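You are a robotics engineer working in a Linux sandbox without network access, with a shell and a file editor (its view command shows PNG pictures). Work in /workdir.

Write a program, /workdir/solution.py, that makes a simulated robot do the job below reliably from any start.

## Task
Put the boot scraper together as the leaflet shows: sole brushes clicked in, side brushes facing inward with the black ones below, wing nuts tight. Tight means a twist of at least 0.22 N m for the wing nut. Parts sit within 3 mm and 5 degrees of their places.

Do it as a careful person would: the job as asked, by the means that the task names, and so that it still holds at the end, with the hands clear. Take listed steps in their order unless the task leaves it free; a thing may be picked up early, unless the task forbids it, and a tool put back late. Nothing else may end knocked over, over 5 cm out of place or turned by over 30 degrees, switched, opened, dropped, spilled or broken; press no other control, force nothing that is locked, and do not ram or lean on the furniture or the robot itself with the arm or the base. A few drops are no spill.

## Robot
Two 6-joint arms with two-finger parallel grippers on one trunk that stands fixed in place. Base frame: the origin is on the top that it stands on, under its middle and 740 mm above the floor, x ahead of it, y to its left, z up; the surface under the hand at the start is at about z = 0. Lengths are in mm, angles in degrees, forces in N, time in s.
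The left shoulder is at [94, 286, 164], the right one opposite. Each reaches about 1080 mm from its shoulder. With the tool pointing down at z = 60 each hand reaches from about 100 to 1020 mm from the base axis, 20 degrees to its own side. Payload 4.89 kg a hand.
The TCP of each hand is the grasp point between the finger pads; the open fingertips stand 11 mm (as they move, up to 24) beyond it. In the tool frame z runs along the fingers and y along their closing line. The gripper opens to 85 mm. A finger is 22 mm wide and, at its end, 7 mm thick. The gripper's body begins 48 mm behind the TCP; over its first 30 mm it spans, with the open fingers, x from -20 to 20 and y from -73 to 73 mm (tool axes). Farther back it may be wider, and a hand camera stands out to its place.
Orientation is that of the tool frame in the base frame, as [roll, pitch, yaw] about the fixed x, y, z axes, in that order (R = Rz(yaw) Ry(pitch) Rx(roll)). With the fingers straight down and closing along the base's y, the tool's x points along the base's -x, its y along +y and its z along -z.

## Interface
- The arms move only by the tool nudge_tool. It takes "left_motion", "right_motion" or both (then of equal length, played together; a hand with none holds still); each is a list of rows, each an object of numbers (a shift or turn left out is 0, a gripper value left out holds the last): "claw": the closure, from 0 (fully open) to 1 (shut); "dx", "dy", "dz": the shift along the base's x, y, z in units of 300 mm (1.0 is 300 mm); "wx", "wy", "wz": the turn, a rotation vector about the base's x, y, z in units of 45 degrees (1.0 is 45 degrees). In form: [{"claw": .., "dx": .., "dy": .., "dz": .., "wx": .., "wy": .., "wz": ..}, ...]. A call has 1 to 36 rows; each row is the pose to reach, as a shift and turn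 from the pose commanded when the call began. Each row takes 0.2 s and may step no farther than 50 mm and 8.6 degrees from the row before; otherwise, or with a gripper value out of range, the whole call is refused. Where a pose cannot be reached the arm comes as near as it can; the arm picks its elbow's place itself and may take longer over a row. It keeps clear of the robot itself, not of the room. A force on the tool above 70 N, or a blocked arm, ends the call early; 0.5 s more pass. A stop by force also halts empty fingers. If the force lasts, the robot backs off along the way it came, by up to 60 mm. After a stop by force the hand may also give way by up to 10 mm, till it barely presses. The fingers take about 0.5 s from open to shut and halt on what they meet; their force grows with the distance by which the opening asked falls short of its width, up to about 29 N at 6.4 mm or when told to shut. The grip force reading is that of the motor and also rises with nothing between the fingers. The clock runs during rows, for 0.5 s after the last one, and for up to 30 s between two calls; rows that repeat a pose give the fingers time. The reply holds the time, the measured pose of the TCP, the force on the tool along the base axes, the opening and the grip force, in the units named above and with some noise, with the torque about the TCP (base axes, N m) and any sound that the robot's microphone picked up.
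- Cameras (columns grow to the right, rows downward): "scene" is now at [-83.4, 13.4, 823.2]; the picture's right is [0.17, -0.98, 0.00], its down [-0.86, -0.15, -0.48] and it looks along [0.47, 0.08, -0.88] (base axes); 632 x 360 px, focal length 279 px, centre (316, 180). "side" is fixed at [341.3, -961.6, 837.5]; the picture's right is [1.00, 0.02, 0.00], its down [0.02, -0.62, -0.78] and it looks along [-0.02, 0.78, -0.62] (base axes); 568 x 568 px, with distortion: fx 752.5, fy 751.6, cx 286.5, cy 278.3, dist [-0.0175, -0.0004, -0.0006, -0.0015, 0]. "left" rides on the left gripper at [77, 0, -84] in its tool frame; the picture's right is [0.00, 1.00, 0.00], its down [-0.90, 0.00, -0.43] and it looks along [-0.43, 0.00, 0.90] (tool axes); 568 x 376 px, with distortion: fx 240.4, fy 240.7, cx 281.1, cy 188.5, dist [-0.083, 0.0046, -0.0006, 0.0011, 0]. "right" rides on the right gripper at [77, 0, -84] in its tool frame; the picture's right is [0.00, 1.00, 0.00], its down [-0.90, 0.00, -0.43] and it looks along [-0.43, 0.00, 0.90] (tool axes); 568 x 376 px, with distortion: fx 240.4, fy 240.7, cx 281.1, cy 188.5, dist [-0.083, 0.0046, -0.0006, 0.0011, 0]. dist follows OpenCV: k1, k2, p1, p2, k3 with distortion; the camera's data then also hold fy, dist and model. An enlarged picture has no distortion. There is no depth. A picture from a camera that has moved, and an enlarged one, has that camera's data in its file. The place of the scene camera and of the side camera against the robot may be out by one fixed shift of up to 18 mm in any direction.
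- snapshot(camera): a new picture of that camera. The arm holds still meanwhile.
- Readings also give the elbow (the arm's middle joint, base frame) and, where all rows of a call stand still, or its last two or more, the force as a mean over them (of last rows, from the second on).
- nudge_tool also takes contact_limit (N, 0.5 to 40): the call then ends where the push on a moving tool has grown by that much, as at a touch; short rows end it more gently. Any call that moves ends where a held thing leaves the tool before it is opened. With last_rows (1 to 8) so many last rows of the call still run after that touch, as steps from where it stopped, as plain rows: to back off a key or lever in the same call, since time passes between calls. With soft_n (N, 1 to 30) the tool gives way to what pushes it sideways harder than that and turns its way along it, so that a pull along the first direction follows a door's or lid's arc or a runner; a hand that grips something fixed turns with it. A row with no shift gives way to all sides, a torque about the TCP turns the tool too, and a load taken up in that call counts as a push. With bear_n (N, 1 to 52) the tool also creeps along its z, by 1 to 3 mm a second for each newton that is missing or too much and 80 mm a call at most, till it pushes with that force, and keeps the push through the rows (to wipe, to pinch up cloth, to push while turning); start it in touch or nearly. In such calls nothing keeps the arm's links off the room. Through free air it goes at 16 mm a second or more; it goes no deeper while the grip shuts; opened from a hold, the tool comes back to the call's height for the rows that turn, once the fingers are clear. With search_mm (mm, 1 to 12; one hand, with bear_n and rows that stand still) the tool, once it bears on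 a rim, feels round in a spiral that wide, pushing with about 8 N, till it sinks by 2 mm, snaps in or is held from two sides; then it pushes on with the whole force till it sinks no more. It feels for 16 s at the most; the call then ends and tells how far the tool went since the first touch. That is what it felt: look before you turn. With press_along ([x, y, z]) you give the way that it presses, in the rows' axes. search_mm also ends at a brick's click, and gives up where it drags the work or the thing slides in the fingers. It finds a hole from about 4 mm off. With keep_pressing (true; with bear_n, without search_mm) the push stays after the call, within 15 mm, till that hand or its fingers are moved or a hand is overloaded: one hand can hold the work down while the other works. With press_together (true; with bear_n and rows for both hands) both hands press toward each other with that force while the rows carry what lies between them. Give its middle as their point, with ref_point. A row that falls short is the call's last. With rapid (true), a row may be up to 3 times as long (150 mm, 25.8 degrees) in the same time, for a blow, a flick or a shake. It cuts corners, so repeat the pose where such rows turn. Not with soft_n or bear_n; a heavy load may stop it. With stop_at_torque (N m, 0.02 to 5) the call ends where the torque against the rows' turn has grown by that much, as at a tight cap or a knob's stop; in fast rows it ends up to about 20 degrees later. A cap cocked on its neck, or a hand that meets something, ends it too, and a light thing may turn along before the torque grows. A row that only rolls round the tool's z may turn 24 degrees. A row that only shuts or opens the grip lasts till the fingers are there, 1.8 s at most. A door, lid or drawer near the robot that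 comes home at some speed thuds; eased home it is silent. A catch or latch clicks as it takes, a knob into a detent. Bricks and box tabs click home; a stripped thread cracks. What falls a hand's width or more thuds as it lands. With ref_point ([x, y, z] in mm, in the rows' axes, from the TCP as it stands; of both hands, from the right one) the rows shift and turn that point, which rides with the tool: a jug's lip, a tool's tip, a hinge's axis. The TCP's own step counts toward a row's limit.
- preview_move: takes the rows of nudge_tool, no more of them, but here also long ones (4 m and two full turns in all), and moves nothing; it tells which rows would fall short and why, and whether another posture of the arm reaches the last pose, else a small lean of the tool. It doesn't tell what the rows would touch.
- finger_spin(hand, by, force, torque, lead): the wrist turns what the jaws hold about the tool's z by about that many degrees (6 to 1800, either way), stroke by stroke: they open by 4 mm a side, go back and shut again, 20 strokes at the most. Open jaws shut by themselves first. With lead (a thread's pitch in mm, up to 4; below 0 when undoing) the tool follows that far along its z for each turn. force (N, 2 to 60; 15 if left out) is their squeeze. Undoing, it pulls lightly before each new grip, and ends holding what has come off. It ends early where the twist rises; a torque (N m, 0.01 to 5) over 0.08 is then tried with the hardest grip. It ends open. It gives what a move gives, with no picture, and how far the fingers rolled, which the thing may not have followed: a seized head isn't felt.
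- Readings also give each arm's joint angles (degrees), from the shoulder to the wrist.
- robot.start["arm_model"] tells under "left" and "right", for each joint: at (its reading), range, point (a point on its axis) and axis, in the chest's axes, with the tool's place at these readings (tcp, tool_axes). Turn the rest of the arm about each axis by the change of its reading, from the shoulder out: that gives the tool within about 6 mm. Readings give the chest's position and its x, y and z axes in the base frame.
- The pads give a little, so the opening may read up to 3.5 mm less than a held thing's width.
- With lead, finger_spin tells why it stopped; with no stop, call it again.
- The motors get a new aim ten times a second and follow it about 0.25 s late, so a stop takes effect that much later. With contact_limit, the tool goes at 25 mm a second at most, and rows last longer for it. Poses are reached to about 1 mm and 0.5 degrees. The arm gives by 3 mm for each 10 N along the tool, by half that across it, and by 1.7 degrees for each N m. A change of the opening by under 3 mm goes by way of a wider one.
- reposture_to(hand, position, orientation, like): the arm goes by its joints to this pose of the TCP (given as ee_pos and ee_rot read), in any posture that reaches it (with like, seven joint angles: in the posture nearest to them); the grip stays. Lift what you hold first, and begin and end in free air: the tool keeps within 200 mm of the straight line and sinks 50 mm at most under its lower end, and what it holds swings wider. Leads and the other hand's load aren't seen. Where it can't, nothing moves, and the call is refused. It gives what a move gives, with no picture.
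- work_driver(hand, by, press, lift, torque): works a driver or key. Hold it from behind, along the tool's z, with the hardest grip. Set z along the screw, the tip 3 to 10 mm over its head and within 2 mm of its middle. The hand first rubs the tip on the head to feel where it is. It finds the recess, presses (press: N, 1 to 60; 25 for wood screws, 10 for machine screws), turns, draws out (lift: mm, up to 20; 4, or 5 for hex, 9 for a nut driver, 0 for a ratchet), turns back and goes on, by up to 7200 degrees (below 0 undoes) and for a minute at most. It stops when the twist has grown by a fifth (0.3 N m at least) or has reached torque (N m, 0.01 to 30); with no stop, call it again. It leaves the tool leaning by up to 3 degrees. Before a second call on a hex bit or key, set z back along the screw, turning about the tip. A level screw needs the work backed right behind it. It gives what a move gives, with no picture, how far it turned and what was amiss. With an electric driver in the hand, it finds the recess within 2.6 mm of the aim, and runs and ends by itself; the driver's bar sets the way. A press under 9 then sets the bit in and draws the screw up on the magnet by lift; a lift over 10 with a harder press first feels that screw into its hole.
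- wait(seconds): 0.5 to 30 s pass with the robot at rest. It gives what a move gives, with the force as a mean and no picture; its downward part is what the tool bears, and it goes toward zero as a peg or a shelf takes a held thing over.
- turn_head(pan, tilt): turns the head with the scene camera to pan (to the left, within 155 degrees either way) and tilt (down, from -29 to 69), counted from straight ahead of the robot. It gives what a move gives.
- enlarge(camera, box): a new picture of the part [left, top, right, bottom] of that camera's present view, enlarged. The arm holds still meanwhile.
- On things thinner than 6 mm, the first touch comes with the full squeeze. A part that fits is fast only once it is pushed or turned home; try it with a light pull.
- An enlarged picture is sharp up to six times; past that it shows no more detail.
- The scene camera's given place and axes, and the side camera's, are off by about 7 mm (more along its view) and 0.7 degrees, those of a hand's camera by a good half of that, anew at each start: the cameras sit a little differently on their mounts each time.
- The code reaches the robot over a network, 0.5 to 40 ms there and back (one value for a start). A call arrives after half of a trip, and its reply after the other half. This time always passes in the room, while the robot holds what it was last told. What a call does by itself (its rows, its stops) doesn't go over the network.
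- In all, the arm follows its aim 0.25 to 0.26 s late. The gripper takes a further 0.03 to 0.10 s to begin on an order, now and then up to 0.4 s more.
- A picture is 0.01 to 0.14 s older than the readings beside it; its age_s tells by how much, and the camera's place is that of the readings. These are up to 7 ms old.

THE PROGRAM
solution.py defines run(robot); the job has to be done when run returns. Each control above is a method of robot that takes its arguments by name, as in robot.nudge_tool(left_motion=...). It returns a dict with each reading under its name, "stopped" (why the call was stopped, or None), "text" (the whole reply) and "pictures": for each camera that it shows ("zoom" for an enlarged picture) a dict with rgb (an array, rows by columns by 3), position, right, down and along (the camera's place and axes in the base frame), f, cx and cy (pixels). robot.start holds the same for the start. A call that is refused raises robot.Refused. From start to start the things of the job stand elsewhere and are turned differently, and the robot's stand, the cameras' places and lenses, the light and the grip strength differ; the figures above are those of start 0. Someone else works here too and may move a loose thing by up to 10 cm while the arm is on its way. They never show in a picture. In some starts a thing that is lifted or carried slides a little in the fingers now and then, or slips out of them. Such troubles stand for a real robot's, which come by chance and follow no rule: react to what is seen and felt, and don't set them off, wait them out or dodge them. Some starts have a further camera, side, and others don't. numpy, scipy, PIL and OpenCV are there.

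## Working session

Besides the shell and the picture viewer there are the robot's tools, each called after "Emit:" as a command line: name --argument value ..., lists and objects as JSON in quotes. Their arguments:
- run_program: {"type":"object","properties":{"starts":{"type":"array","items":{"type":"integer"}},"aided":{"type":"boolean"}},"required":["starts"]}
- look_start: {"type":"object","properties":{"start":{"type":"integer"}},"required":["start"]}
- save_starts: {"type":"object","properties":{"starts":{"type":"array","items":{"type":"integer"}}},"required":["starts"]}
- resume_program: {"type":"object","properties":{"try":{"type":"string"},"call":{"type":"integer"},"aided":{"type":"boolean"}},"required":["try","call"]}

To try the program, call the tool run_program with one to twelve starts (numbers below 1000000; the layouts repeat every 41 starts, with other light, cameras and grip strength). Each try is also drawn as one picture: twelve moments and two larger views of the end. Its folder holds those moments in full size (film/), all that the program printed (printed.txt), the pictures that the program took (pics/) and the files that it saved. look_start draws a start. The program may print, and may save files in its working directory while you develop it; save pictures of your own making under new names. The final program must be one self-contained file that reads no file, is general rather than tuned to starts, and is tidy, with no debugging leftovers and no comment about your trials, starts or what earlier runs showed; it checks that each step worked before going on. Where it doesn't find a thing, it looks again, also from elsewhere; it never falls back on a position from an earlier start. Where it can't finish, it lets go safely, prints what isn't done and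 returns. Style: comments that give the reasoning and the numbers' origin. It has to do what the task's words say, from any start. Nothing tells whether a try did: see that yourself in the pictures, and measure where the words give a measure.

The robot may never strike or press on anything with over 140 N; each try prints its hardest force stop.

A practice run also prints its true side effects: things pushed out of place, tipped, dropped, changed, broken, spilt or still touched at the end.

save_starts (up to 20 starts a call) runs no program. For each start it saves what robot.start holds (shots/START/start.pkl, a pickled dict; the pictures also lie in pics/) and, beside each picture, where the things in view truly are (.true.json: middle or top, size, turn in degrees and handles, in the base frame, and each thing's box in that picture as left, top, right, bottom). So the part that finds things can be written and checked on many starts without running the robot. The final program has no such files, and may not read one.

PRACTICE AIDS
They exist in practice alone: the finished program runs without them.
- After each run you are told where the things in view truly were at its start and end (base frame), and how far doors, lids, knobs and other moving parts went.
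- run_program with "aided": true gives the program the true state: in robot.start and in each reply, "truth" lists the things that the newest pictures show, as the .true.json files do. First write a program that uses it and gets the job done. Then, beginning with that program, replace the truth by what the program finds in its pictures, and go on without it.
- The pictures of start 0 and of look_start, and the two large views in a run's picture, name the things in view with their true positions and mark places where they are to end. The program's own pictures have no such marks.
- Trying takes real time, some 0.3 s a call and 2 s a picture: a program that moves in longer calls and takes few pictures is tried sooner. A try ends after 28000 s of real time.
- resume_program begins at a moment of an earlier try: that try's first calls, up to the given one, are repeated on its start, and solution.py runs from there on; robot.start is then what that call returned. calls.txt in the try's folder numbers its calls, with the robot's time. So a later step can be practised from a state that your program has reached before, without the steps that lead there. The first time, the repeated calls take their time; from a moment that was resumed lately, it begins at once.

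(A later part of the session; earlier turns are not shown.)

```bash
cd /workdir; cat src/p6_find.py src/p7_fit.py
```

```text
# ---------------------------------------------------------------- finding things by their colours

def ramp(value, low, high):
    return np.clip((value - low) / (high - low), 0, 1)


def surfaces(plan):
    """How much each cell looks like each material, 0 to 1.

    Red and blue tint against the table's, as measured: wood 0.16, -0.18; yellow bristles 0.13, -0.6;
    brass 0.2, -0.75; steel -0.05, 0.16; paper -0.04, 0.12; the base -0.26, 0.05; red bristles 0.2 to
    0.7, -0.2. Bristles that are black or red are also darker than any shadow.
    """
    bare = plan.tint[plan.seen & (norm(plan.tint[..., :2]) < 0.08) & (plan.tint[..., 2] > -1.2)]
    here = np.median(bare, 0) if len(bare) > 0.1 * plan.seen.size else 0  # the light differs from place to place
    red, blue, light = np.moveaxis((plan.tint - here) * ~plan.glare[..., None], -1, 0)
    dark, golden, green = ramp(light, -0.8, -1.15), ramp(blue, -0.3, -0.45), ramp(red, -0.12, -0.19)
    table = ramp(np.hypot(red, blue), 0.09, 0.045) * ramp(light, -1.6, -1.2)
    wood = ramp(red, 0.06, 0.11) * ramp(red, 0.32, 0.26) * (1 - golden) * ramp(light, -1.4, -1.0)
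    return {"table": table,
            "green": green * ramp(blue, 0.2, 0.14),
            "ground": np.maximum(table, green),
            "gap": 0.4 + 0.6 * np.maximum(table, green),  # may hold a neighbour's side, seen at a slant
            "grey": ramp(blue - red, 0.05, 0.14) * (1 - green) * ramp(light, -1.3, -1.0),
            "wood": wood,
            "woodless": 1 - 0.7 * wood,
            "golden": golden * ramp(red, 0.42, 0.3),
            "brass": golden * ramp(red, 0.42, 0.3) * ramp(red, 0.12, 0.17),
            "black": dark * ramp(red, 0.15, 0.06) * (1 - green),
            "red": dark * ramp(red, 0.06, 0.16) * ramp(blue, -0.6, -0.4),
            "filled": 1 - table}


def grid(xs, ys):
    return np.array(list(itertools.product(xs, ys)), float)


def spread(half, count):
    return np.linspace(-half, half, count)


def ring(radius, count=12):
    return radius * heading(np.arange(count) * 360 / count)


def frame(half_length, half_width, count):
    return np.r_[grid(spread(half_length, count), (-half_width, half_width)),
                 grid((-half_length, half_length), spread(half_width * 0.6, count))]


def both_sides(*points):
    return np.r_[points, np.multiply(points, (-1, 1))]


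def side_brush_pattern(bristles):
    return 24, 360, [(bristles, grid(spread(68, 9), (4, 13, 22))), ("wood", grid(spread(74, 8), (-23, -13, -4))),
                     ("gap", np.r_[grid((-85, 85), (-20, -6, 10)), grid(spread(60, 4), (-34, 34))])]


def upturned_brush_pattern(bristles):
    return 46, 180, [(bristles, grid(spread(68, 9), (-6, 0, 6))), ("gap", frame(86, 21, 4)),
                     ("woodless", grid(spread(60, 5), (-24, -32))), ("woodless", grid(spread(60, 5), (24, 32)))]


# For each kind: the height at which it is looked for, the turn after which it looks the same, and
# the places in its own frame that have to show a certain material.
PATTERNS = {
    BASE: (13, 180, [("green", frame(115, 94, 7)), ("filled", grid(spread(90, 4), spread(70, 4))),
                     ("table", frame(129, 107, 7))]),
    BLACK: side_brush_pattern("black"),
    YELLOW: side_brush_pattern("golden"),
    SOLE: (28, 180, [("red", grid(spread(57, 9), (-12, 0, 12))), ("gap", frame(74, 26, 4))]),
    BAR: (42, 180, [("grey", grid(spread(62, 14), (0,))), ("ground", grid(spread(55, 5), (-13,))),
                    ("ground", grid(spread(55, 5), (13,))), ("ground", grid((-72, 72, -80, 80), (0,)))]),
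    NUT: (13, 180, [("golden", ring(5.5, 8)), ("golden", grid((-16, -12, 12, 16), (0,))),
                    ("ground", np.r_[grid((-16, 16), (-10, 10)), grid((0,), (-15, 15)), grid((-28, 28), (0,))])]),
    SLEEVE: (28, 0, [("grey", ring(6.5)), ("ground", ring(14))]),
    LYING[SOLE]: (30, 360, [("red", grid(spread(55, 9), (3, 9, 15))), ("wood", grid(spread(60, 8), (-15, -10, -5))),
                            ("gap", frame(74, 26, 4))]),
    UPSIDE_DOWN[SOLE]: (36, 180, [("wood", grid(spread(58, 9), (-14, 0, 14))), ("gap", frame(72, 24, 4))]),
    LYING[BLACK]: upturned_brush_pattern("black"),
    LYING[YELLOW]: upturned_brush_pattern("golden"),
    LYING[BAR]: (12, 180, [("grey", grid(spread(60, 9), (-17, -6, 6, 17))), ("ground", grid(spread(55, 5), (-26,))),
                           ("ground", grid(spread(55, 5), (26,))), ("ground", grid((-70, 70), (-12, 12)))]),
    # The flanks of a lying sleeve mirror the table, which leaves a grey stripe 12 wide.
    LYING[SLEEVE]: (14, 180, [("grey", grid((-3.5, 0, 3.5), spread(12, 7))), ("ground", grid((-12, 12), spread(11, 3))),
                              ("ground", grid((-3, 3), (-17, 17)))]),
    LYING[NUT]: (7, 360, [("golden", grid((-5, 0, 5), (-9, -4))), ("golden", both_sides((11, -1), (14, 3), (17, 5), (15, 7))),
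                          ("ground", both_sides((3, 8), (14, -9), (19, -4), (24, 5), (15, 14), (4, -17)))]),
}
# A match is the product of a pattern's shares. Below these, other things can match as well as parts.
SURE_MATCH = {BASE: 0.55, BLACK: 0.5, YELLOW: 0.5, SOLE: 0.65, BAR: 0.8, NUT: 0.68, SLEEVE: 0.88,
              LYING[BLACK]: 0.5, LYING[YELLOW]: 0.5, LYING[SOLE]: 0.6, LYING[BAR]: 0.8, LYING[NUT]: 0.65,
              LYING[SLEEVE]: 0.85, UPSIDE_DOWN[SOLE]: 0.65, UPSIDE_DOWN[NUT]: 0.68, BAR_ON_END: 0.8}
LEAST_MATCH = 0.3


def find(kind, pictures, centre, reach, taken, z=0.0, astray=False):
    """Things of a kind with their middle within reach of a point, to a few mm, the best first.

    Places inside the boxes of taken are left out. A thing astray may have anything else round it,
    and all pictures that see a place have a say in how it looks.
    """
    height, period, pattern = PATTERNS[kind]
    cell = float(np.clip(min(kind.length, kind.width) / 12, 1.5, 4))
    half = reach + 0.8 * kind.length + 20
    plans = [Plan(some, centre - half, centre + half, z + height, cell) for some in (zip(pictures) if astray else [pictures])]
    plan, views, votes = plans[0], sum(plan.seen for plan in plans), [(surfaces(plan), plan.seen) for plan in plans]
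    looks = {name: (sum(look[name] * seen for look, seen in votes) / np.maximum(views, 1) + 0.3 * (views == 0)).astype(np.float32)
             for name in votes[0][0]}
    if kind.standing is NUT and z > 60:  # up there it has to stand out from the yellow bristles
        looks["golden"] = looks["brass"]
    own = looks[pattern[0][0]]
    if astray:
        looks["ground"], looks["gap"] = 1 - own, 1 - 0.6 * own

    def match(places, yaws):
        """The score at each place for each yaw."""
        scores = 1.0
        for name, points in pattern:
            at = (places[:, None, None] + points @ about_z(yaws)[:, :2, :2].swapaxes(1, 2) - plan.low) / cell
            shares = cv2.remap(looks[name], at.reshape(len(places), -1, 2).astype(np.float32),
                               None, cv2.INTER_LINEAR)
            scores = scores * shares.reshape(at.shape[:-1]).mean(-1)
        return scores

    size = int(min(kind.width, 100) / cell) | 1
    likely = (cv2.blur(own * (views > 0), (size, size)) > 0.12) & (norm(plan.xy - centre) < reach)
    if kind.standing in (SLEEVE, BAR):  # steel parts stand in the open, unlike the like-coloured paper
        likely &= cv2.blur(looks["ground"], (3 * size, 3 * size)) > 0.45
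    if kind is BAR:
        likely &= looks["grey"] > 0.6
    spacing = 1 if kind is SLEEVE else 2
    places = plan.xy[::spacing, ::spacing][likely[::spacing, ::spacing]]
    places = places[box_distance(on_table(places) + height * UP / 4, taken) > 0]
    yaw_step = 300 * spacing * cell / 2.5 / max(kind.length, kind.width)
    yaws = np.arange(0, period or 1, yaw_step)
    if not len(places):
        return []
    scores = np.concatenate([match(chunk, yaws) for chunk in np.array_split(places, len(places) // 500 + 1)])
    found = []
    while scores.max() > LEAST_MATCH / 2 and len(found) < 8:
        place, yaw = np.unravel_index(scores.argmax(), scores.shape)
        near = places[place] + grid(spread(4 * cell, 13), spread(4 * cell, 13))
        turns = yaws[yaw] + spread(yaw_step, 9) * bool(period)
        fine = match(near, turns)
        weights = np.maximum(fine - 0.93 * fine.max(), 0)  # the middle of a flat top
        thing = Thing(kind, weights.sum(1) @ near / weights.sum(), weights.sum(0) @ turns / weights.sum(),
                      z, float(fine.max()), astray)
        scores[box_distance(on_table(places), [thing.box()]) < kind.width / 2] = 0
        scores[place] = 0
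        found.append(thing)
    return sorted((thing for thing in found if thing.score > LEAST_MATCH), key=lambda thing: -thing.score)


def find_astray(room, kind, pictures, centre, reach, levels=(0,)):
    """Parts of a kind, whichever way up, the best first. Views from several sides agree on their level."""
    pictures = [copy.copy(picture) for picture in pictures]
    others = [part for part in room.loose if part.score > SURE_MATCH[part.kind] and not part.astray]
    twins = (kind, BAR) if kind is SLEEVE else (kind,)  # the bar's end looks like a lying sleeve
    alike = [part.box() for part in others if part.kind in twins] + [
        place.on(room.base).box(NUT.length if kind is NUT else None) for place in room.filled if place.kind in twins]
    solids = room.scraper(studs=()) + [part.box() for part in others]
    for picture in pictures:
        for shape in room.scraper() + [part.box() for part in others]:
            picture.hide(box_corners(shape, 1), shape[6] - 8)
        for shape in alike:
            picture.hide(box_corners(shape, 3))

    def highest_rest(xy, within):
        """Nothing floats: how high the things near a point reach."""
        tops = [shape[6] for shape in room.scraper() + solids + room.clutter if box_distance(on_table(xy), [shape]) < within]
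        return max(tops + [36 * (near(xy, room.foreign, within) > 0)])

    found = []
    for variant, z in itertools.product([variant for variant in PATTERNS if variant.standing is kind], levels):
        half = max(variant.length, variant.width) / 2
        if z < highest_rest(centre, reach + half) + 6:
            taken = room.furniture() + [shape for shape in solids if shape[6] > z + 10]
            found += [room.trust(part) for part in find(variant, pictures, centre, reach, taken, z, astray=True)
                      if z < highest_rest(part.xy, half) + 6]
    best = sort_out(found, lambda kind: 3)
    for part in best:  # the middle of the levels that fit about as well
        same = [other for other in found if other.kind is part.kind and norm(other.xy - part.xy) < kind.width / 2]
        weights = np.maximum([other.score - 0.9 * part.score for other in same], 0)
        middle = np.average([np.r_[other.xy, other.z] for other in same], 0, weights)
        part.xy, part.z = middle[:2], middle[2] * (middle[2] > 5)
    return best


def easels(plan):
    """Wedges for the leaflets, which lean back on easels that reach to the table's far edge."""
    far = plan.xy[..., 0].max()
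    paper = (plan.tint[..., 1] - plan.tint[..., 0] > 0.085) & (plan.xy[..., 0] > far - 260)
    paper[:, -1] = paper[0] = True  # closes the printed figures that the plan's border cuts
    wedges = []
    for patch in plan.patches(ndimage.binary_fill_holes(paper), 60, 10000):
        rows = np.unique(patch[:, 1])
        fronts = np.array([patch[patch[:, 1] == y, 0].min() for y in rows])
        at_front = fronts < np.percentile(fronts, 20) + 25  # farther back, the sheet hides more than it covers
        rows, fronts = rows[at_front], fronts[at_front]
        slope = theilslopes(fronts, rows)[0] if np.ptp(rows) > 300 else 0.0
        yaw = -np.degrees(np.arctan(slope))
        # The sheet is 420 wide and rises 265 over 193; the plan may end before its right side does.
        right, left = min(rows.min(), rows.max() - 420), rows.max()
        front = np.array([np.median(fronts - slope * rows) + slope * (left + right) / 2, (left + right) / 2])
        wedges.append(box(front + (193 / 2 - plan.cell) * heading(yaw), yaw, 193, left - right + 6, 265, wedge=True))
        wedges.append(box(front + 220 * heading(yaw), yaw, 60, left - right + 6, 265))
    return wedges


def clutter(plan, known):
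    """Boxes round the other strongly coloured things, taken to be as high as the highest part."""
    other = (norm(plan.tint[..., :2]) > 0.2) | (plan.tint[..., 2] < -1.5)
    patches = [patch for patch in plan.patches(other, 5, 100)
               if np.median(box_distance(on_table(patch), known)) > 12 and patch[:, 0].min() < plan.xy[..., 0].max() - 180]
    shapes = [cv2.minAreaRect(patch.astype(np.float32)) for patch in patches]
    return [box(middle, yaw, size[0] + 4, size[1] + 4, 42) for middle, size, yaw in shapes]


def sort_out(candidates, wanted):
    """The likeliest things that don't overlap, the big ones first, as many as are wanted of a kind."""
    kept = []
    for thing in sorted(candidates, key=lambda thing: -thing.score - thing.kind.standing.width / 100):
        kind = thing.kind.standing
        free = all(box_distance(on_table(thing.xy), [other.box()]) > kind.width / 3 for other in kept)
        if free and sum(other.kind.standing is kind for other in kept) < wanted(kind):
            kept.append(thing)
    return kept


# ---------------------------------------------------------------- measuring things by their edges

def line_edge(start, end, z, count, weight=1.0, foot=None):
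    """Rows of x, y, z, z of the foot, outward normal and weight; the outside is on the right.

    An edge with a foot is an outline: seen from its outside, it lies at the foot of the upright face.
    """
    along = np.subtract(end, start)
    normal = np.array([along[1], -along[0]]) / norm(along)
    rest = [z, z if foot is None else foot, *normal, weight / count]
    return np.c_[np.linspace(start, end, count), np.tile(rest, (count, 1))]


def round_edge(centre, radius, z, weight=1.0, foot=None, angles=np.arange(0, 360, 10)):
    rest = np.ones((len(angles), 1))
    return np.c_[centre + radius * heading(angles), z * rest, (z if foot is None else foot) * rest,
                 heading(angles), weight / len(angles) * rest]


def both_ends(edges):
    """The edges, and the same turned by half a turn."""
    return np.r_[edges, edges * [-1, -1, 1, 1, -1, -1, 1]]


@dataclass(frozen=True, eq=False)
class Outline:
    """Edges of a thing. inside tells which way the tints change on entering it, if that is known."""
    edges: np.ndarray
    inside: tuple = None
    blur: float = 0.25


HUB_ANGLES = np.r_[25:156:10]
SIDE_BRUSH_OUTLINE = Outline(np.r_[round_edge((-50, -13.5), 5, 26), round_edge((50, -13.5), 5, 26),
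                                   line_edge((-70, -0.5), (70, -0.5), 26, 30, 0.5)], blur=0.5)
OUTLINES = {
    BLACK: SIDE_BRUSH_OUTLINE,
    YELLOW: SIDE_BRUSH_OUTLINE,
    SOLE: Outline(both_ends(np.r_[line_edge((65, -15), (65, 15), 16, 25, foot=0),
                                  line_edge((-55, -18), (62, -18), 16, 40, foot=0)]), (1, -0.7, 0), 0.5),
    BAR: Outline(both_ends(np.r_[line_edge((65, -2), (65, 2), 42, 9, 0.5),
                                 line_edge((-60, -2.8), (60, -2.8), 42, 40)]), (-1, 1, 0), 0.4),
    SLEEVE: Outline(np.r_[round_edge((0, 0), 8.9, 28), round_edge((0, 0), 4.6, 28, 0.6)]),
    NUT: Outline(both_ends(np.r_[round_edge((0, 0), 8.4, 10.5, foot=0, angles=HUB_ANGLES),
                                 line_edge((11, -2), (17, -2), 17, 6, 0.15, foot=10),
                                 line_edge((17, 2), (11, 2), 17, 6, 0.15, foot=10)]), (0.1, -0.35, 0)),
}
TURN_REACH = {BLACK: 3, YELLOW: 3, SOLE: 3, BAR: 3, SLEEVE: 0, NUT: 8}  # by how much find can be out
LEAST_FIT = {BLACK: 0.5, YELLOW: 0.5, SOLE: 0.25, BAR: 0.3, SLEEVE: 0.45, NUT: 0.3}  # 60 % of a usual fit
# The bar's end face, which narrows toward its top edge.
END_CORNERS = [(-21, 6), (-21, -6), (11, -6), (21, -2.8), (21, 2.8), (11, 6), (-21, 6)]
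END_OUTLINE = Outline(np.concatenate([line_edge(start, end, BAR.length, 12)
                                      for start, end in zip(END_CORNERS, END_CORNERS[1:])]), blur=0.3)
# A stud's top is a plain disc: an edge round it, and none inside.
STUD_OUTLINE = Outline(np.r_[round_edge((0, 0), 3, 0), round_edge((0, 0), 1.9, 0, -0.5),
                             round_edge((0, 0), 0.9, 0, -0.3)], blur=0.15)


def measure(picture, thing, outline, reach, turn=0.0):
    """The thing moved to where its edges fit the picture best, with the fit as its score (0 to 1).

    reach is how far to search, along and across the thing, and turn by how many degrees.
    """
    pixel = picture.pixel_size(thing.points(outline.edges[:, :3]).mean(0))
    reach = np.broadcast_to(np.asarray(reach, float), 2)
    radius = norm(outline.edges[:, :2]).max()
    step = max(1.5 * outline.blur, pixel, reach.max() / 20)
    spans, score = np.r_[reach, np.radians(turn) * radius], 0.0
    while step > 0.015:
        if step >= outline.blur / 3 or not score:
            blur = max(max(outline.blur, 0.7 * step) / pixel, 0.9)
            tint = tints(cv2.GaussianBlur(picture.rgb.astype(np.float32), (0, 0), blur) + 8)
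            tint = tint * [2, 2, 1] if outline.inside is None else tint @ np.array(outline.inside)[:, None]
            # Scaled so that a clean step of the tints by 1 gives 1, whatever the blur.
            slopes = [2.5 * blur * slope.astype(np.float32) for slope in np.gradient(tint, axis=(1, 0))]
        local, foot = outline.edges[:, :3].copy(), outline.edges[:, 3]
        normals, weights = on_table(outline.edges[:, 4:6]) @ about_z(thing.yaw).T, outline.edges[:, 6]
        facing = ((picture.place - thing.points(local)) * normals).sum(1) > 0
        local[facing, 2] = foot[facing]
        points = thing.points(local)
        pixels = picture.project(points)
        across = (picture.project(points + np.cross(UP, normals)) - pixels) @ [[0, -1], [1, 0]]
        across *= np.sign((across * (picture.project(points + normals) - pixels)).sum(1))[:, None] / norm(across)[:, None]
        # How the pixels move for a mm along, a mm across, and a turn by a mm at the radius.
        motions = [on_table(heading(thing.yaw)), on_table(heading(thing.yaw + 90)),
                   np.cross(UP, points - on_table(thing.xy)) / radius]
        moves = np.stack([(picture.project(points + m) - picture.project(points - m)) / 2 for m in motions])
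        trials = np.array(list(itertools.product(*[step * np.arange(-n, n + 1) for n in np.ceil(spans / step)])))
        scores = []
        for chunk in np.array_split(trials, len(trials) // 4000 + 1):
            at = (pixels + np.tensordot(chunk, moves, 1)).astype(np.float32)
            change = sum(cv2.remap(slope, at, None, cv2.INTER_LINEAR).reshape(*at.shape[:2], -1)
                         * across[:, axis, None].astype(np.float32) for axis, slope in enumerate(slopes))
            change = norm(change) if outline.inside is None else np.maximum(-change[..., 0], 0)
            scores.append(change / (change + 0.1) @ (weights * picture.shows(points)))
        scores = np.concatenate(scores)
        best, score = trials[scores.argmax()], scores.max() / max(weights[weights > 0].sum(), 1e-9) + 1e-9
        thing = replace(thing, xy=thing.points([*best[:2], 0])[:2], yaw=thing.yaw + np.degrees(best[2] / radius))
        spans, step = np.minimum(spans, step), step / 3
    return replace(thing, score=float(score))


@dataclass
class Sighting:
    """Where the top of a stud shows in a picture."""
    picture: Picture
    index: int
    pixel: np.ndarray
    weight: float = 1.0

    def miss(self, base):
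        top = stud_tops(base)[self.index]
        return (self.picture.project(top) - self.pixel) * self.picture.pixel_size(top) * self.weight


def sight_stud(picture, base, index, reach):
    top = stud_tops(base)[index]
    stud = measure(picture, Thing(BASE, top[:2], 0, top[2]), STUD_OUTLINE, reach)
    whole = picture.shows(stud.points(on_table(ring(4.5)))).all()
    # Tops fit with 0.4 and more, other things with 0.32 at most.
    return [Sighting(picture, index, picture.project(stud.points([0, 0, 0])))] if whole and stud.score > 0.35 else []


def fit_base(base, sightings, cameras=()):
    """The base where the sightings put it. Cameras that are named have their mounts fitted too."""
    def moved(change):
        for i, camera in enumerate(cameras):
            camera.mount = change[4 + 6 * i:10 + 6 * i]
        return replace(base, xy=base.xy + change[:2], yaw=base.yaw + change[2], z=base.z + change[3])

    # What to expect: a mount is out by 4 mm and half a degree, a sighting by 0.15 mm.
    leeway = np.r_[50, 50, 10, 1 if cameras else 0.01, np.tile([4, 4, 4, 0.5, 0.5, 0.5], len(cameras))]

    def misses(change):
        trial = moved(change)
        return np.concatenate([sighting.miss(trial) for sighting in sightings] + [0.15 * change / leeway])

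    change = np.zeros(len(leeway))
    for loss, scale in (("soft_l1", 1.0), ("cauchy", 0.3)):
        change = least_squares(misses, change, loss=loss, f_scale=scale, x_scale=leeway).x
    return moved(change)
```

```bash
cd /workdir; cat src/p8_grip.py
```

```text
# ---------------------------------------------------------------- choosing grips

GRIP_GAP = 2.0  # least gap beside the fingers and the arm on the slow way down
LOOK_RISE = 70.0  # over its grip, where the fingers clear the highest part, the hand looks at a part


@dataclass
class Grip:
    hand: Hand
    kind: Kind
    local: np.ndarray  # the hand's pose in the part's own frame
    opening: float
    width: float  # of the part between the pads
    level: np.ndarray  # local once the part has lined up with the pads
    cost: float = 0.0
    askew: bool = False  # the part may not be the way up that it is taken to be
    righted: "Grip" = None  # the same grip once the hand has turned a lying part up

    def pose(self, thing):
        """The hand's pose when the part is where the thing is."""
        tilt = about_z(thing.yaw)[:2, :2] @ self.local[3:5]
        return self.hand.arm.unwound(np.r_[thing.points(self.local[:3]), tilt, self.local[5] + thing.yaw])

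    def part(self, pose):
        """Where the part is when the hand has that pose."""
        yaw = pose[5] - self.local[5]
        foot = pose[:3] - about_z(yaw) @ self.local[:3]
        return Thing(self.kind, foot[:2], yaw, foot[2])

    def shift(self, along):
        """Takes note that the part sits so much farther along the pads."""
        self.local = self.local - np.r_[along * heading(self.local[5]), 0, 0, 0, 0]

    def load(self):
        """The part as a row of spheres in the tool frame."""
        sizes = np.array([self.kind.length, self.kind.width, self.kind.height])
        _, thick, long = np.sort(sizes)
        row = np.outer(spread((long - thick) / 2, int(np.ceil(long / thick))), np.eye(3)[sizes.argmax()])
        return np.c_[(row + sizes[2] / 2 * UP - self.local[:3]) @ tool_axes(self.local), np.full(len(row), thick / 2)]


# How a tipped part is turned one step back. For each: how it lies afterwards; a point of the pads
# (toward their lower corner, back from their tips); the point of the part that this holds, before
# and after; and ways for the hand's yaw, lean and roll, before and after, that keep its camera and
# its fingers' corners just clear of the table.
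# Brushes fall the rest of the way, from beyond their tipping angle of 45 degrees at most. A lying
# nut is 90 to 122 degrees from upright, is taken by the tips of its wings, and comes to stand from 24.
# The bar would need a finger under it to be rolled up, so it goes by way of standing on end.
ROLL_OVER = [((0, 0, 0), (0, 0, 48)), ((180, 0, 0), (180, 0, -48))]
RIGHTING = {
    LYING[SOLE]: (SOLE, (0, 0), (0, 0, 22), (0, 14, 28), ROLL_OVER),
    UPSIDE_DOWN[SOLE]: (LYING[SOLE], (0, 0), (0, 0, 22), (0, 14, 28), ROLL_OVER),
    **{LYING[kind]: (kind, (0, 0), (0, 0, 38), (0, -3, 32), [((0, 0, 0), (0, 0, -55)), ((0, 0, 0), (180, 0, 55)),
                                                            ((180, 0, 0), (0, 0, -55)), ((180, 0, 0), (180, 0, 55))])
       for kind in (BLACK, YELLOW)},
    LYING[SLEEVE]: (SLEEVE, (6.5, 6), (0, 5, 9), (0, 0, 19), [((270, -40), (270, 50)), ((90, 50), (90, -40))]),
    LYING[NUT]: (NUT, (9, 3), (0, 5, 4), (0, 4, 18.5), [((270, -43), (270, 55)), ((90, 55), (90, -43))]),
    UPSIDE_DOWN[NUT]: (LYING[NUT], (0, 0), (0, 0, 12), (0, 4, 12), [((0, 0, 0), (0, 0, 30)), ((180, 0, 0), (180, 0, -30))]),
    LYING[BAR]: (BAR_ON_END, (8, 3), (0, 0, 5.7), (0, -0.3, 65),
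                 [((yaw, lean), (90, lean + 90)) for yaw in (0, 180) for lean in (-30, -20)]),
    BAR_ON_END: (BAR, (0, 8), (4.5, 0, 75), (-10, 0, 25.5), [((0, lean), (0, lean - 90)) for lean in (60, 70)]),
}


def righting_grips(hand, kind):
    result, (low, back), before, after, ways = RIGHTING[kind]
    for way in ways:
        yaw, lean = way[0][:2]
        width = kind.length if yaw % 180 else kind.width
        pad = [-np.sign(lean) * low, 0, fingertip(width) - back]
        first, last = (make_pose((0, 0), 0, *turn) for turn in way)
        first[:3], last[:3] = before - tool_axes(first) @ pad, after - tool_axes(last) @ pad
        righted = Grip(hand, result, last, width + 8, width, last, askew=True)
        yield Grip(hand, kind, first, width + 16, width, first, -100, righted=righted)


def grips(hand, kind, upright):
    """Ways to hold a part. To be fitted it is held upright at its middle, else any way will do.

    For a tipped part, the ways that turn it back count as upright.
    """
    if kind.tipped_from:
        yield from righting_grips(hand, kind)
    leans, heights = (0, -12, 12, -24, 24, -36, 36, 48), (kind.tips, kind.height - 9)
    if upright:
        ways = [(yaw, 0, 0, 0, kind.tips) for yaw in (ANY_YAW if kind is SLEEVE else (0, 180)) if not kind.tipped_from]
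    elif kind.length > 100:
        shifts = (0, -15, 15, -30, 30, 10 - kind.length / 2, kind.length / 2 - 10)
        ways = itertools.product((0, 180), shifts, leans, (0, -8, 8, -15, 15, -23, 23, -30, 30), heights)
    else:
        ways = itertools.product(ANY_YAW, (0, -7, 7), leans, (0,), heights)
    for yaw, shift, lean, roll, height in ways:
        # Unless it is round, the part turns till two of its sides lie against the pads.
        squared = yaw if kind is SLEEVE else 90 * round(yaw / 90)
        width = kind.length if squared % 180 == 90 else kind.width
        # The fingers' lowest corner stays clear of the table, and the higher finger must get a hold.
        leaning, rolling, turning = np.abs(np.sin(np.radians([lean, roll, yaw - squared])))
        span = width * np.sqrt(1 - rolling ** 2) + kind.height * rolling + kind.length * turning / 2
        tips = max(height, 2.5 + 11 * leaning + (span / 2 + 4) * rolling)
        if tips + width / 2 * rolling > kind.height - 6 or (roll and abs(lean) > 12):
            continue
        local, level = make_pose((0, 0), 0, yaw, lean, roll), make_pose((0, 0), 0, squared, lean)
        for pose in local, level:
            pose[:3] = np.r_[shift * heading(pose[5]), tips + 8] - (fingertip(width) - 8) * tool_axes(pose)[:, 2]
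        cost = abs(lean) + abs(shift) + 2 * abs(roll) + abs(yaw - squared) + 45 * (kind is NUT and width > kind.width)
        askew = bool(roll or abs(yaw - squared) > 15 or abs(shift) > kind.length / 4 or height > kind.tips)
        for spare in (kind.opening - kind.width, 7):
            yield Grip(hand, kind, local, min(round(span) + spare, 85), width, level,
                       cost + 60 * (height > kind.tips) + kind.opening - kind.width - spare, askew)


def way_down_gap(hand, poses, opening, boxes, load=NOTHING):
    """Least gap round the arm and round the fingers on the way straight down to each pose."""
    poses = np.atleast_2d(poses)
    gaps = box_distance(from_tool(poses, finger_points(opening).reshape(-1, 3)), boxes).min(1)
    for share in (0, 0.25, 0.5, 1):
        left = gaps >= GRIP_GAP
        if left.any():
            on_the_way = poses[left] + np.outer(TRAVEL_Z - poses[left, 2], lift(share))
            gaps[left] = np.minimum(gaps[left], hand.room_left(on_the_way, load, boxes, fingers=False))
    return gaps


def tightness(gap):
    return 5 * max(12 - gap, 0)


def clear_grips(hand, part, upright):
    """The grips with which the hand gets at a part where it lies and sees it, the best first."""
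    boxes, clear = hand.room.boxes(without=part), []
    options = list(grips(hand, part.kind, upright))
    for opening in {grip.opening for grip in options}:
        group = [grip for grip in options if grip.opening == opening]
        poses = np.array([grip.pose(part) for grip in group])
        sights = np.linspace(from_tool(poses, CAMERA_AT[None])[:, 0] + LOOK_RISE * UP, part.points(UP), 12)
        in_view = part.astray | (box_distance(sights, hand.room.furniture()).min(0) > 5)
        clear += [replace(grip, cost=grip.cost + tightness(gap))
                  for grip, gap in zip(group, way_down_gap(hand, poses, opening, boxes) * in_view) if gap >= GRIP_GAP]
    return sorted(clear, key=lambda grip: grip.cost)


def shoves(hands, part):
    """Ways to push a part to where a grip gets at it: hand, first and last pose, and the part there."""
    kind, boxes = part.kind, hands[0].room.boxes(without=part)
    walls = [shape for shape in boxes if shape[6] > part.z + 8]
    shapes = np.array([make_pose((0, 0), 0, yaw, lean, roll) for yaw, lean, roll in
                       itertools.product(range(0, 360, 30), (0, -20, 20, 40), (0, -20, 20))])
    fingers = from_tool(shapes, finger_points(0).reshape(-1, 3))
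    shapes[:, 2] = part.z + min(kind.height / 3, 5) - fingers[..., 2].min(1)
    low = fingers[..., 2] < fingers[..., 2].min(1, keepdims=True) + kind.height  # where they can meet the part
    for distance, angle in itertools.product((30, 60, 100), range(0, 360, 90 if kind.length > 100 else 45)):
        way = heading(part.yaw + angle)
        track = [replace(part, xy=part.xy + share * distance * way) for share in np.linspace(0, 1, 6)]
        gaps = box_distance([on_table(there.spine()[:, :2]) for there in track], walls).min(1)
        if gaps.min() < min(gaps[0], kind.width / 2) - 2:
            continue
        behind = (part.corners()[:, :2] @ way).min() - part.xy @ way - (fingers[..., :2] @ way).max(1, where=low, initial=-99)
        touching = shapes + np.pad(part.xy + np.outer(behind, way), ((0, 0), (0, 4)))
        options = []
        for hand in hands:
            poses = [hand.arm.unwound(touching + np.r_[length * way, 0, 0, 0, 0]) for length in (-6, distance / 2, distance)]
            gaps = np.min([way_down_gap(hand, some, 0, boxes) for some in poses], 0)
            options += [(tightness(gap) + norm(start[3:5]), hand, start, end)
                        for gap, start, end in zip(gaps, poses[0], poses[-1]) if gap >= GRIP_GAP]
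        if options and any(clear_grips(hand, track[-1], upright=False) for hand in hands):
            yield *min(options, key=lambda option: option[0])[1:], track[-1]


def fitting_gaps(hand, place, base):
    """For each yaw of the hand over the base, the gap that the arm keeps as it fits a part."""
    upright = next(grips(hand, place.kind, upright=True))
    poses = [upright.pose(place.on(base, yaw)) for yaw in ANY_YAW]
    gaps = way_down_gap(hand, poses, place.kind.opening, hand.room.furniture())
    if place.kind is NUT:  # from there, each stroke goes half a turn clockwise
        gaps = np.min([np.roll(gaps, shift) for shift in range(len(ANY_YAW) // 2 + 1)], 0)
    return dict(zip(ANY_YAW, gaps))


def out_of_reach(hands, base, gap):
    """Whether the base has an empty place at which neither hand can work with that gap."""
    for place in hands[0].room.empty_places():
        yaws = [(yaw + flip) % 360 for yaw in place.yaws for flip in (0, 180)]
        if not any(max(map(fitting_gaps(hand, place, base).get, yaws)) >= gap for hand in hands):
            return True
    return False


def best_fitting(hands, parts, places):
    """The grip, part, place and yaw with which a part is best taken straight to a place, or None."""
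    base, ways = hands[0].room.base, []
    for hand in hands:
        picks = [(grip, part) for part in parts for grip in clear_grips(hand, part, upright=True)]
        for place in places if picks else ():
            gaps = fitting_gaps(hand, place, base)
            for (grip, part), yaw in itertools.product(picks, place.yaws):
                gap = gaps[(yaw + grip.local[5]) % 360]
                if gap >= GRIP_GAP:
                    turn = abs(wrap(base.yaw + yaw - part.yaw))
                    cost = grip.cost + tightness(gap) - min(gap, 60) / 6 + 6 * hand.parked + turn / 60
                    ways.append((cost, grip, part, place, yaw))
    return min(ways, key=lambda way: way[0])[1:] if ways else None


def free_spots(room, kind):
    """Where a part could be put down in the kit's half of the table, roomy spots near the base first."""
    far, left = room.corner
    spots = [Thing(kind, xy, yaw) for xy in grid(np.arange(120, far - 90, 25), np.arange(left - 880, left - 90, 25))
             for yaw in ((0, 45, 90, 135) if kind.length > 100 else (0,))]
    gaps = box_distance([spot.spine() for spot in spots], room.boxes()).min(1) - kind.width / 2
    costs = norm([spot.xy - room.base.xy for spot in spots]) - 6 * np.minimum(gaps, 45)
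    return [spots[i] for i in np.argsort(costs) if gaps[i] > 22]


def best_spot(grip, places):
    """A free spot where the grip can put its part down so that it can go on to one of the places."""
    room, hands = grip.hand.room, (grip.hand, grip.hand.other)
    spots = free_spots(room, grip.kind)
    places = None if grip.kind.tipped_from else places
    turns = (0, 180) if grip.kind.length > 100 else range(0, 360, 45)
    for some in np.array_split(spots, len(spots) // 40 + 1):
        some = [replace(spot, yaw=spot.yaw + turn) for spot in some for turn in turns]
        gaps = way_down_gap(grip.hand, [grip.pose(spot) for spot in some], grip.opening, room.boxes(),
                            grip.load()) if some else ()
        for spot in itertools.islice((spot for spot, gap in zip(some, gaps) if gap > 12), 0, None, 3):
            way = best_fitting(hands, [spot], places) if places else None
            if (way and way[0].cost < 15) or (not places and any(clear_grips(hand, spot, True) for hand in hands)):
                return spot
    return None
```

```bash
cd /workdir; cat src/p90_look.py
```

```text
# ---------------------------------------------------------------- looking round

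# Points to look down at, as x and the distance from the table's left edge; together they cover
# all of the table that the arms sweep over. Each look takes in a circle of this radius.
STATIONS = [(520, 170), (520, 430), (225, 430), (225, 170), (225, 690), (520, 690), (520, 950), (225, 950)]
LOOK_RADIUS = 235.0


def look_down(hands, xy):
    """A wide and an enlarged picture of the table round a point, or none if no hand gets there."""
    target = np.r_[xy, 20.0]
    left_first = xy[1] > hands[0].room.corner[1] - 560
    for hand in hands if left_first else hands[::-1]:
        found = hand.viewpoint(target, 400, 300)
        if found is not None and hand.route(hand.aim, found[0]):
            hand.travel(found[0])
            return [hand.snapshot(), hand.zoom(target + on_table(ring(190, 18)))]
    return []


def looks(hands, points):
    """Looks down at one point after the other, and yields each point with its pictures."""
    for xy in points:
        pictures = look_down(hands, xy)
        if pictures:
            yield xy, pictures


def stations(room, shift=(0, 0)):
    return [np.add((x, room.corner[1] - beside), shift) for x, beside in STATIONS]


def map_table(room, views):
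    """Takes the table's corner and the easels from the views, and returns the table's plan."""
    pictures = [picture for _, pair in views for picture in pair]
    room.corner = table_corner(pictures)
    plan = Plan(pictures, (90, room.corner[1] - 1250), room.corner - 8, 0, 3.0)
    room.fixtures = easels(plan)
    return plan


def find_base(room, views, reach=LOOK_RADIUS):
    """The base as the first view shows it that surely does, else as the best one does, or None."""
    found = []
    for xy, pictures in views:
        found += find(BASE, pictures, xy, reach, room.furniture())
        if any(base.score > SURE_MATCH[BASE] for base in found):
            break
    if not found:
        return None
    base = max(found, key=lambda base: base.score)
    before = room.base or base
    return replace(base, yaw=before.yaw + wrap(base.yaw - before.yaw, 180))


def glance_at_base(hand):
    base = hand.room.base
    return find_base(hand.room, [(base.xy, [hand.snapshot()])], 130) or base


def note_parts(room, xy, pictures, lost=None):
    """Brings the list of loose parts up to date with a view. One of the kind lost may lie anyhow."""
    seen = [room.trust(part) for kind in KIT
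            for part in find(kind, pictures, xy, LOOK_RADIUS, room.furniture() + room.scraper())]
    if lost is not None:
        known = [part.xy for part in room.loose if part.score > SURE_MATCH[part.kind] and not part.astray]
        seen = [replace(part, astray=part.kind is lost and not near(part.xy, known, 14)) for part in seen]
        seen += [replace(part, score=0.9 * part.score) for part in find_astray(room, lost, pictures[:1], xy, LOOK_RADIUS)]
    for part in room.loose:  # one that ought to show and does not gives way to the next that is found
        if norm(part.xy - xy) < 150 and pictures[0].shows(part.corners()).all():
            part.score *= 1 if near(part.xy, [other.xy for other in seen], 12) else 0.6
    room.loose = sort_out(seen + room.loose, room.missing)
    sure = [part.xy for part in room.loose if part.score > SURE_MATCH[part.kind] and not part.astray]
    room.clutter = [shape for shape in room.clutter if not sure or box_distance(on_table(np.array(sure)), [shape]).min() > 0]


def stud_views(hand):
    """Takes the hand to four poses of unlike yaw, lean and height over the base."""
    base = hand.room.base
    for yaw, lean, z in ((-100, 0, 200), (-30, 25, 200), (30, -10, 260), (100, 13, 190)):
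        # So far from the base's middle the hand has the studs' tops in the middle of its view.
        aside = CAMERA_AT[0] - (z - CAMERA_AT[2] - STUD_TOP) * np.tan(np.radians(SIGHT - lean))
        changes = np.array(list(itertools.product((0, -20, 20), (0, 50, 100), (0, 60), range(0, 360, 60))))
        poses = hand.arm.unwound([make_pose(base.xy + aside * heading(yaw + turn) + shift * heading(way),
                                            z + higher, yaw + turn, lean) for turn, shift, higher, way in changes])
        best = hand.first_clear(poses, np.abs(changes[:, :3]).sum(1))
        if best is not None and hand.route(hand.aim, poses[best]):
            hand.travel(poses[best])
            yield


def studs_in_view(hand, pose, base):
    """The indices of the studs whose tops are bare and show from a pose."""
    view = hand.view(pose)
    if hand.grip is not None:
        view.hide(hand.grip.part(pose).corners(3))
    for part in hand.room.loose:
        if part.z + part.kind.height > STUD_TOP - 10:
            view.hide(part.corners(3))
    capped = [place.xy for place in hand.room.filled if place.kind is NUT]
    return [index for index, top in enumerate(stud_tops(base))
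            if tuple(STUDS[index]) not in capped and view.shows(top + on_table(ring(6))).all()]


def sight_studs(hand, base, reach):
    return [sighting for index in studs_in_view(hand, hand.pose, base)
            for sighting in sight_stud(hand.zoom([stud_tops(base)[index]]), base, index, reach)]


def calibrate(hands):
    """Finds from the studs how the cameras sit and which way round the base lies. Tells if all fits."""
    room, ways = hands[0].room, {0: [], 180: []}
    for hand in hands[::-1]:
        hand.camera.mount = np.zeros(6)
        for _ in stud_views(hand):
            # The base as this very view shows it tells best where the studs are in the pictures.
            room.base = glance_at_base(hand)
            # The studs stand 15 mm off the plate's middle, so they show only for the right way round.
            for turn in ways:
                if len(ways[turn]) + 3 > len(ways[180 - turn]):
                    ways[turn] += sight_studs(hand, replace(room.base, yaw=room.base.yaw + turn), 12)
    turn, sightings = max(ways.items(), key=lambda way: len(way[1]))
    if len(sightings) < 12:
        return False
    room.base = fit_base(replace(room.base, yaw=room.base.yaw + turn), sightings, [hand.camera for hand in hands])
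    fitting = [sighting.picture.camera for sighting in sightings if norm(sighting.miss(room.base)) < 0.6]
    return len(fitting) > 0.8 * len(sightings) and all(fitting.count(hand.camera) >= 7 for hand in hands)


def survey(hands):
    room = hands[0].room
    first = [hand.picture_from(hand.robot.start["pictures"][hand.side]) for hand in hands]
    for picture in first:
        learn_table_tint(picture)
    room.corner = table_corner(first)
    for shift in ((0, 0), (40, -50), (-40, 50)):
        views = list(looks(hands, stations(room, shift)))
        map_table(room, views)
        room.base = find_base(room, views)
        if room.base and (calibrate(hands) or calibrate(hands)):
            break
    else:
        raise Trouble("the base and its studs were not found")
    plan = map_table(room, views)  # once more, now that the cameras are known
    for view in views:
        note_parts(room, *view)
    room.clutter = clutter(plan, room.boxes())
    covered = plan.xy[plan.seen & (surfaces(plan)["table"] < 0.2)]
    room.foreign = covered[box_distance(on_table(covered), room.scraper() + [part.box() for part in room.loose]) > 25]


def go_to_view(hands, target, distance, slant=(0, 0)):
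    """Takes a hand to where its camera has that view of a point. Returns the hand, or None."""
    views = [(*view, hand) for hand in hands if (view := hand.viewpoint(target, distance, slant=slant))]
    for pose, _, hand in sorted(views, key=lambda view: view[1] + 8 * view[2].parked):
        if hand.route(hand.aim, pose):
            hand.travel(pose)
            return hand
    return None


def look_round(hands, kind, xy, reach):
    """Parts of a kind near a point, however they lie, as they show from above and from three sides."""
    room, pictures = hands[0].room, []
    on_scraper = box_distance(on_table(xy), room.scraper()) < reach
    target = np.r_[xy, 40.0 if on_scraper else 15.0]
    for slant in [(0, 0), *ring(24, 3)]:
        if hand := go_to_view(hands, target, 210 + reach, slant):
            pictures.append(hand.zoom(target + on_table(ring(reach + kind.length / 2 + 25))))
    found = find_astray(room, kind, pictures, xy, reach, range(0, 103 if on_scraper else 43, 6)) if pictures else []
    return [part for part in found if part.score > 0.55 * SURE_MATCH[part.kind]]


def search(hands, kind, around=None):
    """Looks until all loose parts of a kind are known: round a point, on the scraper, and then everywhere."""
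    room = hands[0].room

    def all_known():
        trusted = [part for part in room.loose if part.kind.standing is kind and part.score > 0.7 * SURE_MATCH[part.kind]]
        return len(trusted) >= room.missing(kind)

    for xy, reach in ((around, 120), (room.base.xy, 170)):
        if xy is not None:
            room.loose = sort_out(look_round(hands, kind, xy, reach) + room.loose, room.missing)
            if all_known():
                return
    room.searches += 1
    for view in looks(hands, stations(room, 50 * heading(110 * room.searches))):
        note_parts(room, *view, kind)
        if all_known():
            return


def look_closely(hands, part):
    """How a part that has gone astray lies. It is astray no more if it stands on the table."""
    room, seen = hands[0].room, part
    for _ in range(3):
        before, found = seen, look_round(hands, part.kind.standing, seen.xy, 45)
        if not found:
            break
        seen = found[0]
        if norm(seen.xy - before.xy) < 30:
            # A nut on its wing tips looks upright, except in the look from close by that it has failed.
            if seen.kind is NUT and not seen.z and near(seen.xy, [other.xy for other in room.let_downs], 6):
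                seen = replace(seen, kind=UPSIDE_DOWN[NUT])
            return replace(seen, astray=bool(seen.z or seen.kind.tipped_from or seen.score < 0.9 * SURE_MATCH[seen.kind]))
    raise PartMissing(f"the {part.kind.name} is not where it seemed to be", part)


def look_at_end(hands, bar):
    """The bar as it stands on end. Only from here does it show which of its edges is the top one."""
    top = bar.points(bar.kind.height * UP)
    if hand := go_to_view(hands, top, 170):
        picture = hand.zoom(top + on_table(ring(40)))
        fits = [measure(picture, replace(bar, yaw=bar.yaw + turn), END_OUTLINE, 8, 8) for turn in (0, 180)]
        seen = max(fits, key=lambda fit: fit.score)
        if seen.score > 0.4:
            return replace(seen, score=1.0)
    raise PartLost("the scraper bar has not stayed standing on end", bar)


def stud_lookout(hand, over, tried):
    """A pose near the one over the base from which the studs show, above all those under that one."""
    base = hand.room.base
    poses = over + np.pad(grid(spread(75, 7), spread(75, 7)), ((0, 0), (0, 4)))
    poses = [pose for pose in poses[hand.room_left(poses) >= min(MARGIN, hand.room_left(over)[0])]
             if all(stride(pose - other) > 30 for other in tried)]
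    worth = np.where(norm(stud_tops(base)[:, :2] - over[:2]) < 60, 150, 30)
    return min(poses, key=lambda pose: stride(pose - over) - worth[studs_in_view(hand, pose, base)].sum(), default=over)


def base_by_studs(hand, guess, reach, point):
    """The base as its studs show it, within reach of a guess, or None. Studs near a point count most."""
    sightings = [replace(sighting, weight=100 / (60 + norm(stud_tops(guess)[sighting.index, :2] - point)))
                 for sighting in sight_studs(hand, guess, reach)]
    least = np.clip(len(studs_in_view(hand, hand.pose, guess)), 1, 2)  # two check each other
    for count in range(len(sightings), least - 1, -1):
        for some in itertools.combinations(sightings, count):
            base = fit_base(guess, some)
            if max(norm(sighting.miss(base)) for sighting in some) < 0.8:
                return base
    return None


def locate_base(hand, over):
    """Measures the base anew from about a pose over it; it is loose, and pressing on it can shift it."""
    room, tried = hand.room, []
    for reach in (4, 8, 12):
        tried.append(stud_lookout(hand, over, tried))
        hand.travel(tried[-1])
        base = base_by_studs(hand, room.base, reach, over[:2]) or base_by_studs(hand, glance_at_base(hand), 12, over[:2])
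        if base:
            room.base = base
            return
    raise BaseLost("the studs are not where they were")


def inspect(hand, part):
    """A part measured from close by. Its yaw stays near the old one if it looks the same both ways."""
    kind, room = part.kind, hand.room
    period, seen = PATTERNS[kind][1], part
    for _ in range(3):  # a part far off the picture's middle may reach beyond its border
        before, picture = seen, hand.zoom(seen.corners(24))
        found = find(kind, [picture], seen.xy, 14, room.furniture())
        if not found:
            break
        seen = replace(found[0], yaw=part.yaw + (wrap(found[0].yaw - part.yaw, period) if period else 0))
        if norm(seen.xy - before.xy) < 12:
            fitted = measure(picture, seen, OUTLINES[kind], (12, 4) if kind in (BLACK, YELLOW) else 4, TURN_REACH[kind])
            if fitted.score < LEAST_FIT[kind]:
                break
            aslant = abs(hand.pose[3:5] @ heading(part.yaw)) > 4  # then a sole's bristles hide one of its edges
            return replace(seen if kind is SOLE and aslant else fitted, score=1.0)
    raise PartMissing(f"the {kind.name} is not where it was", part)
```

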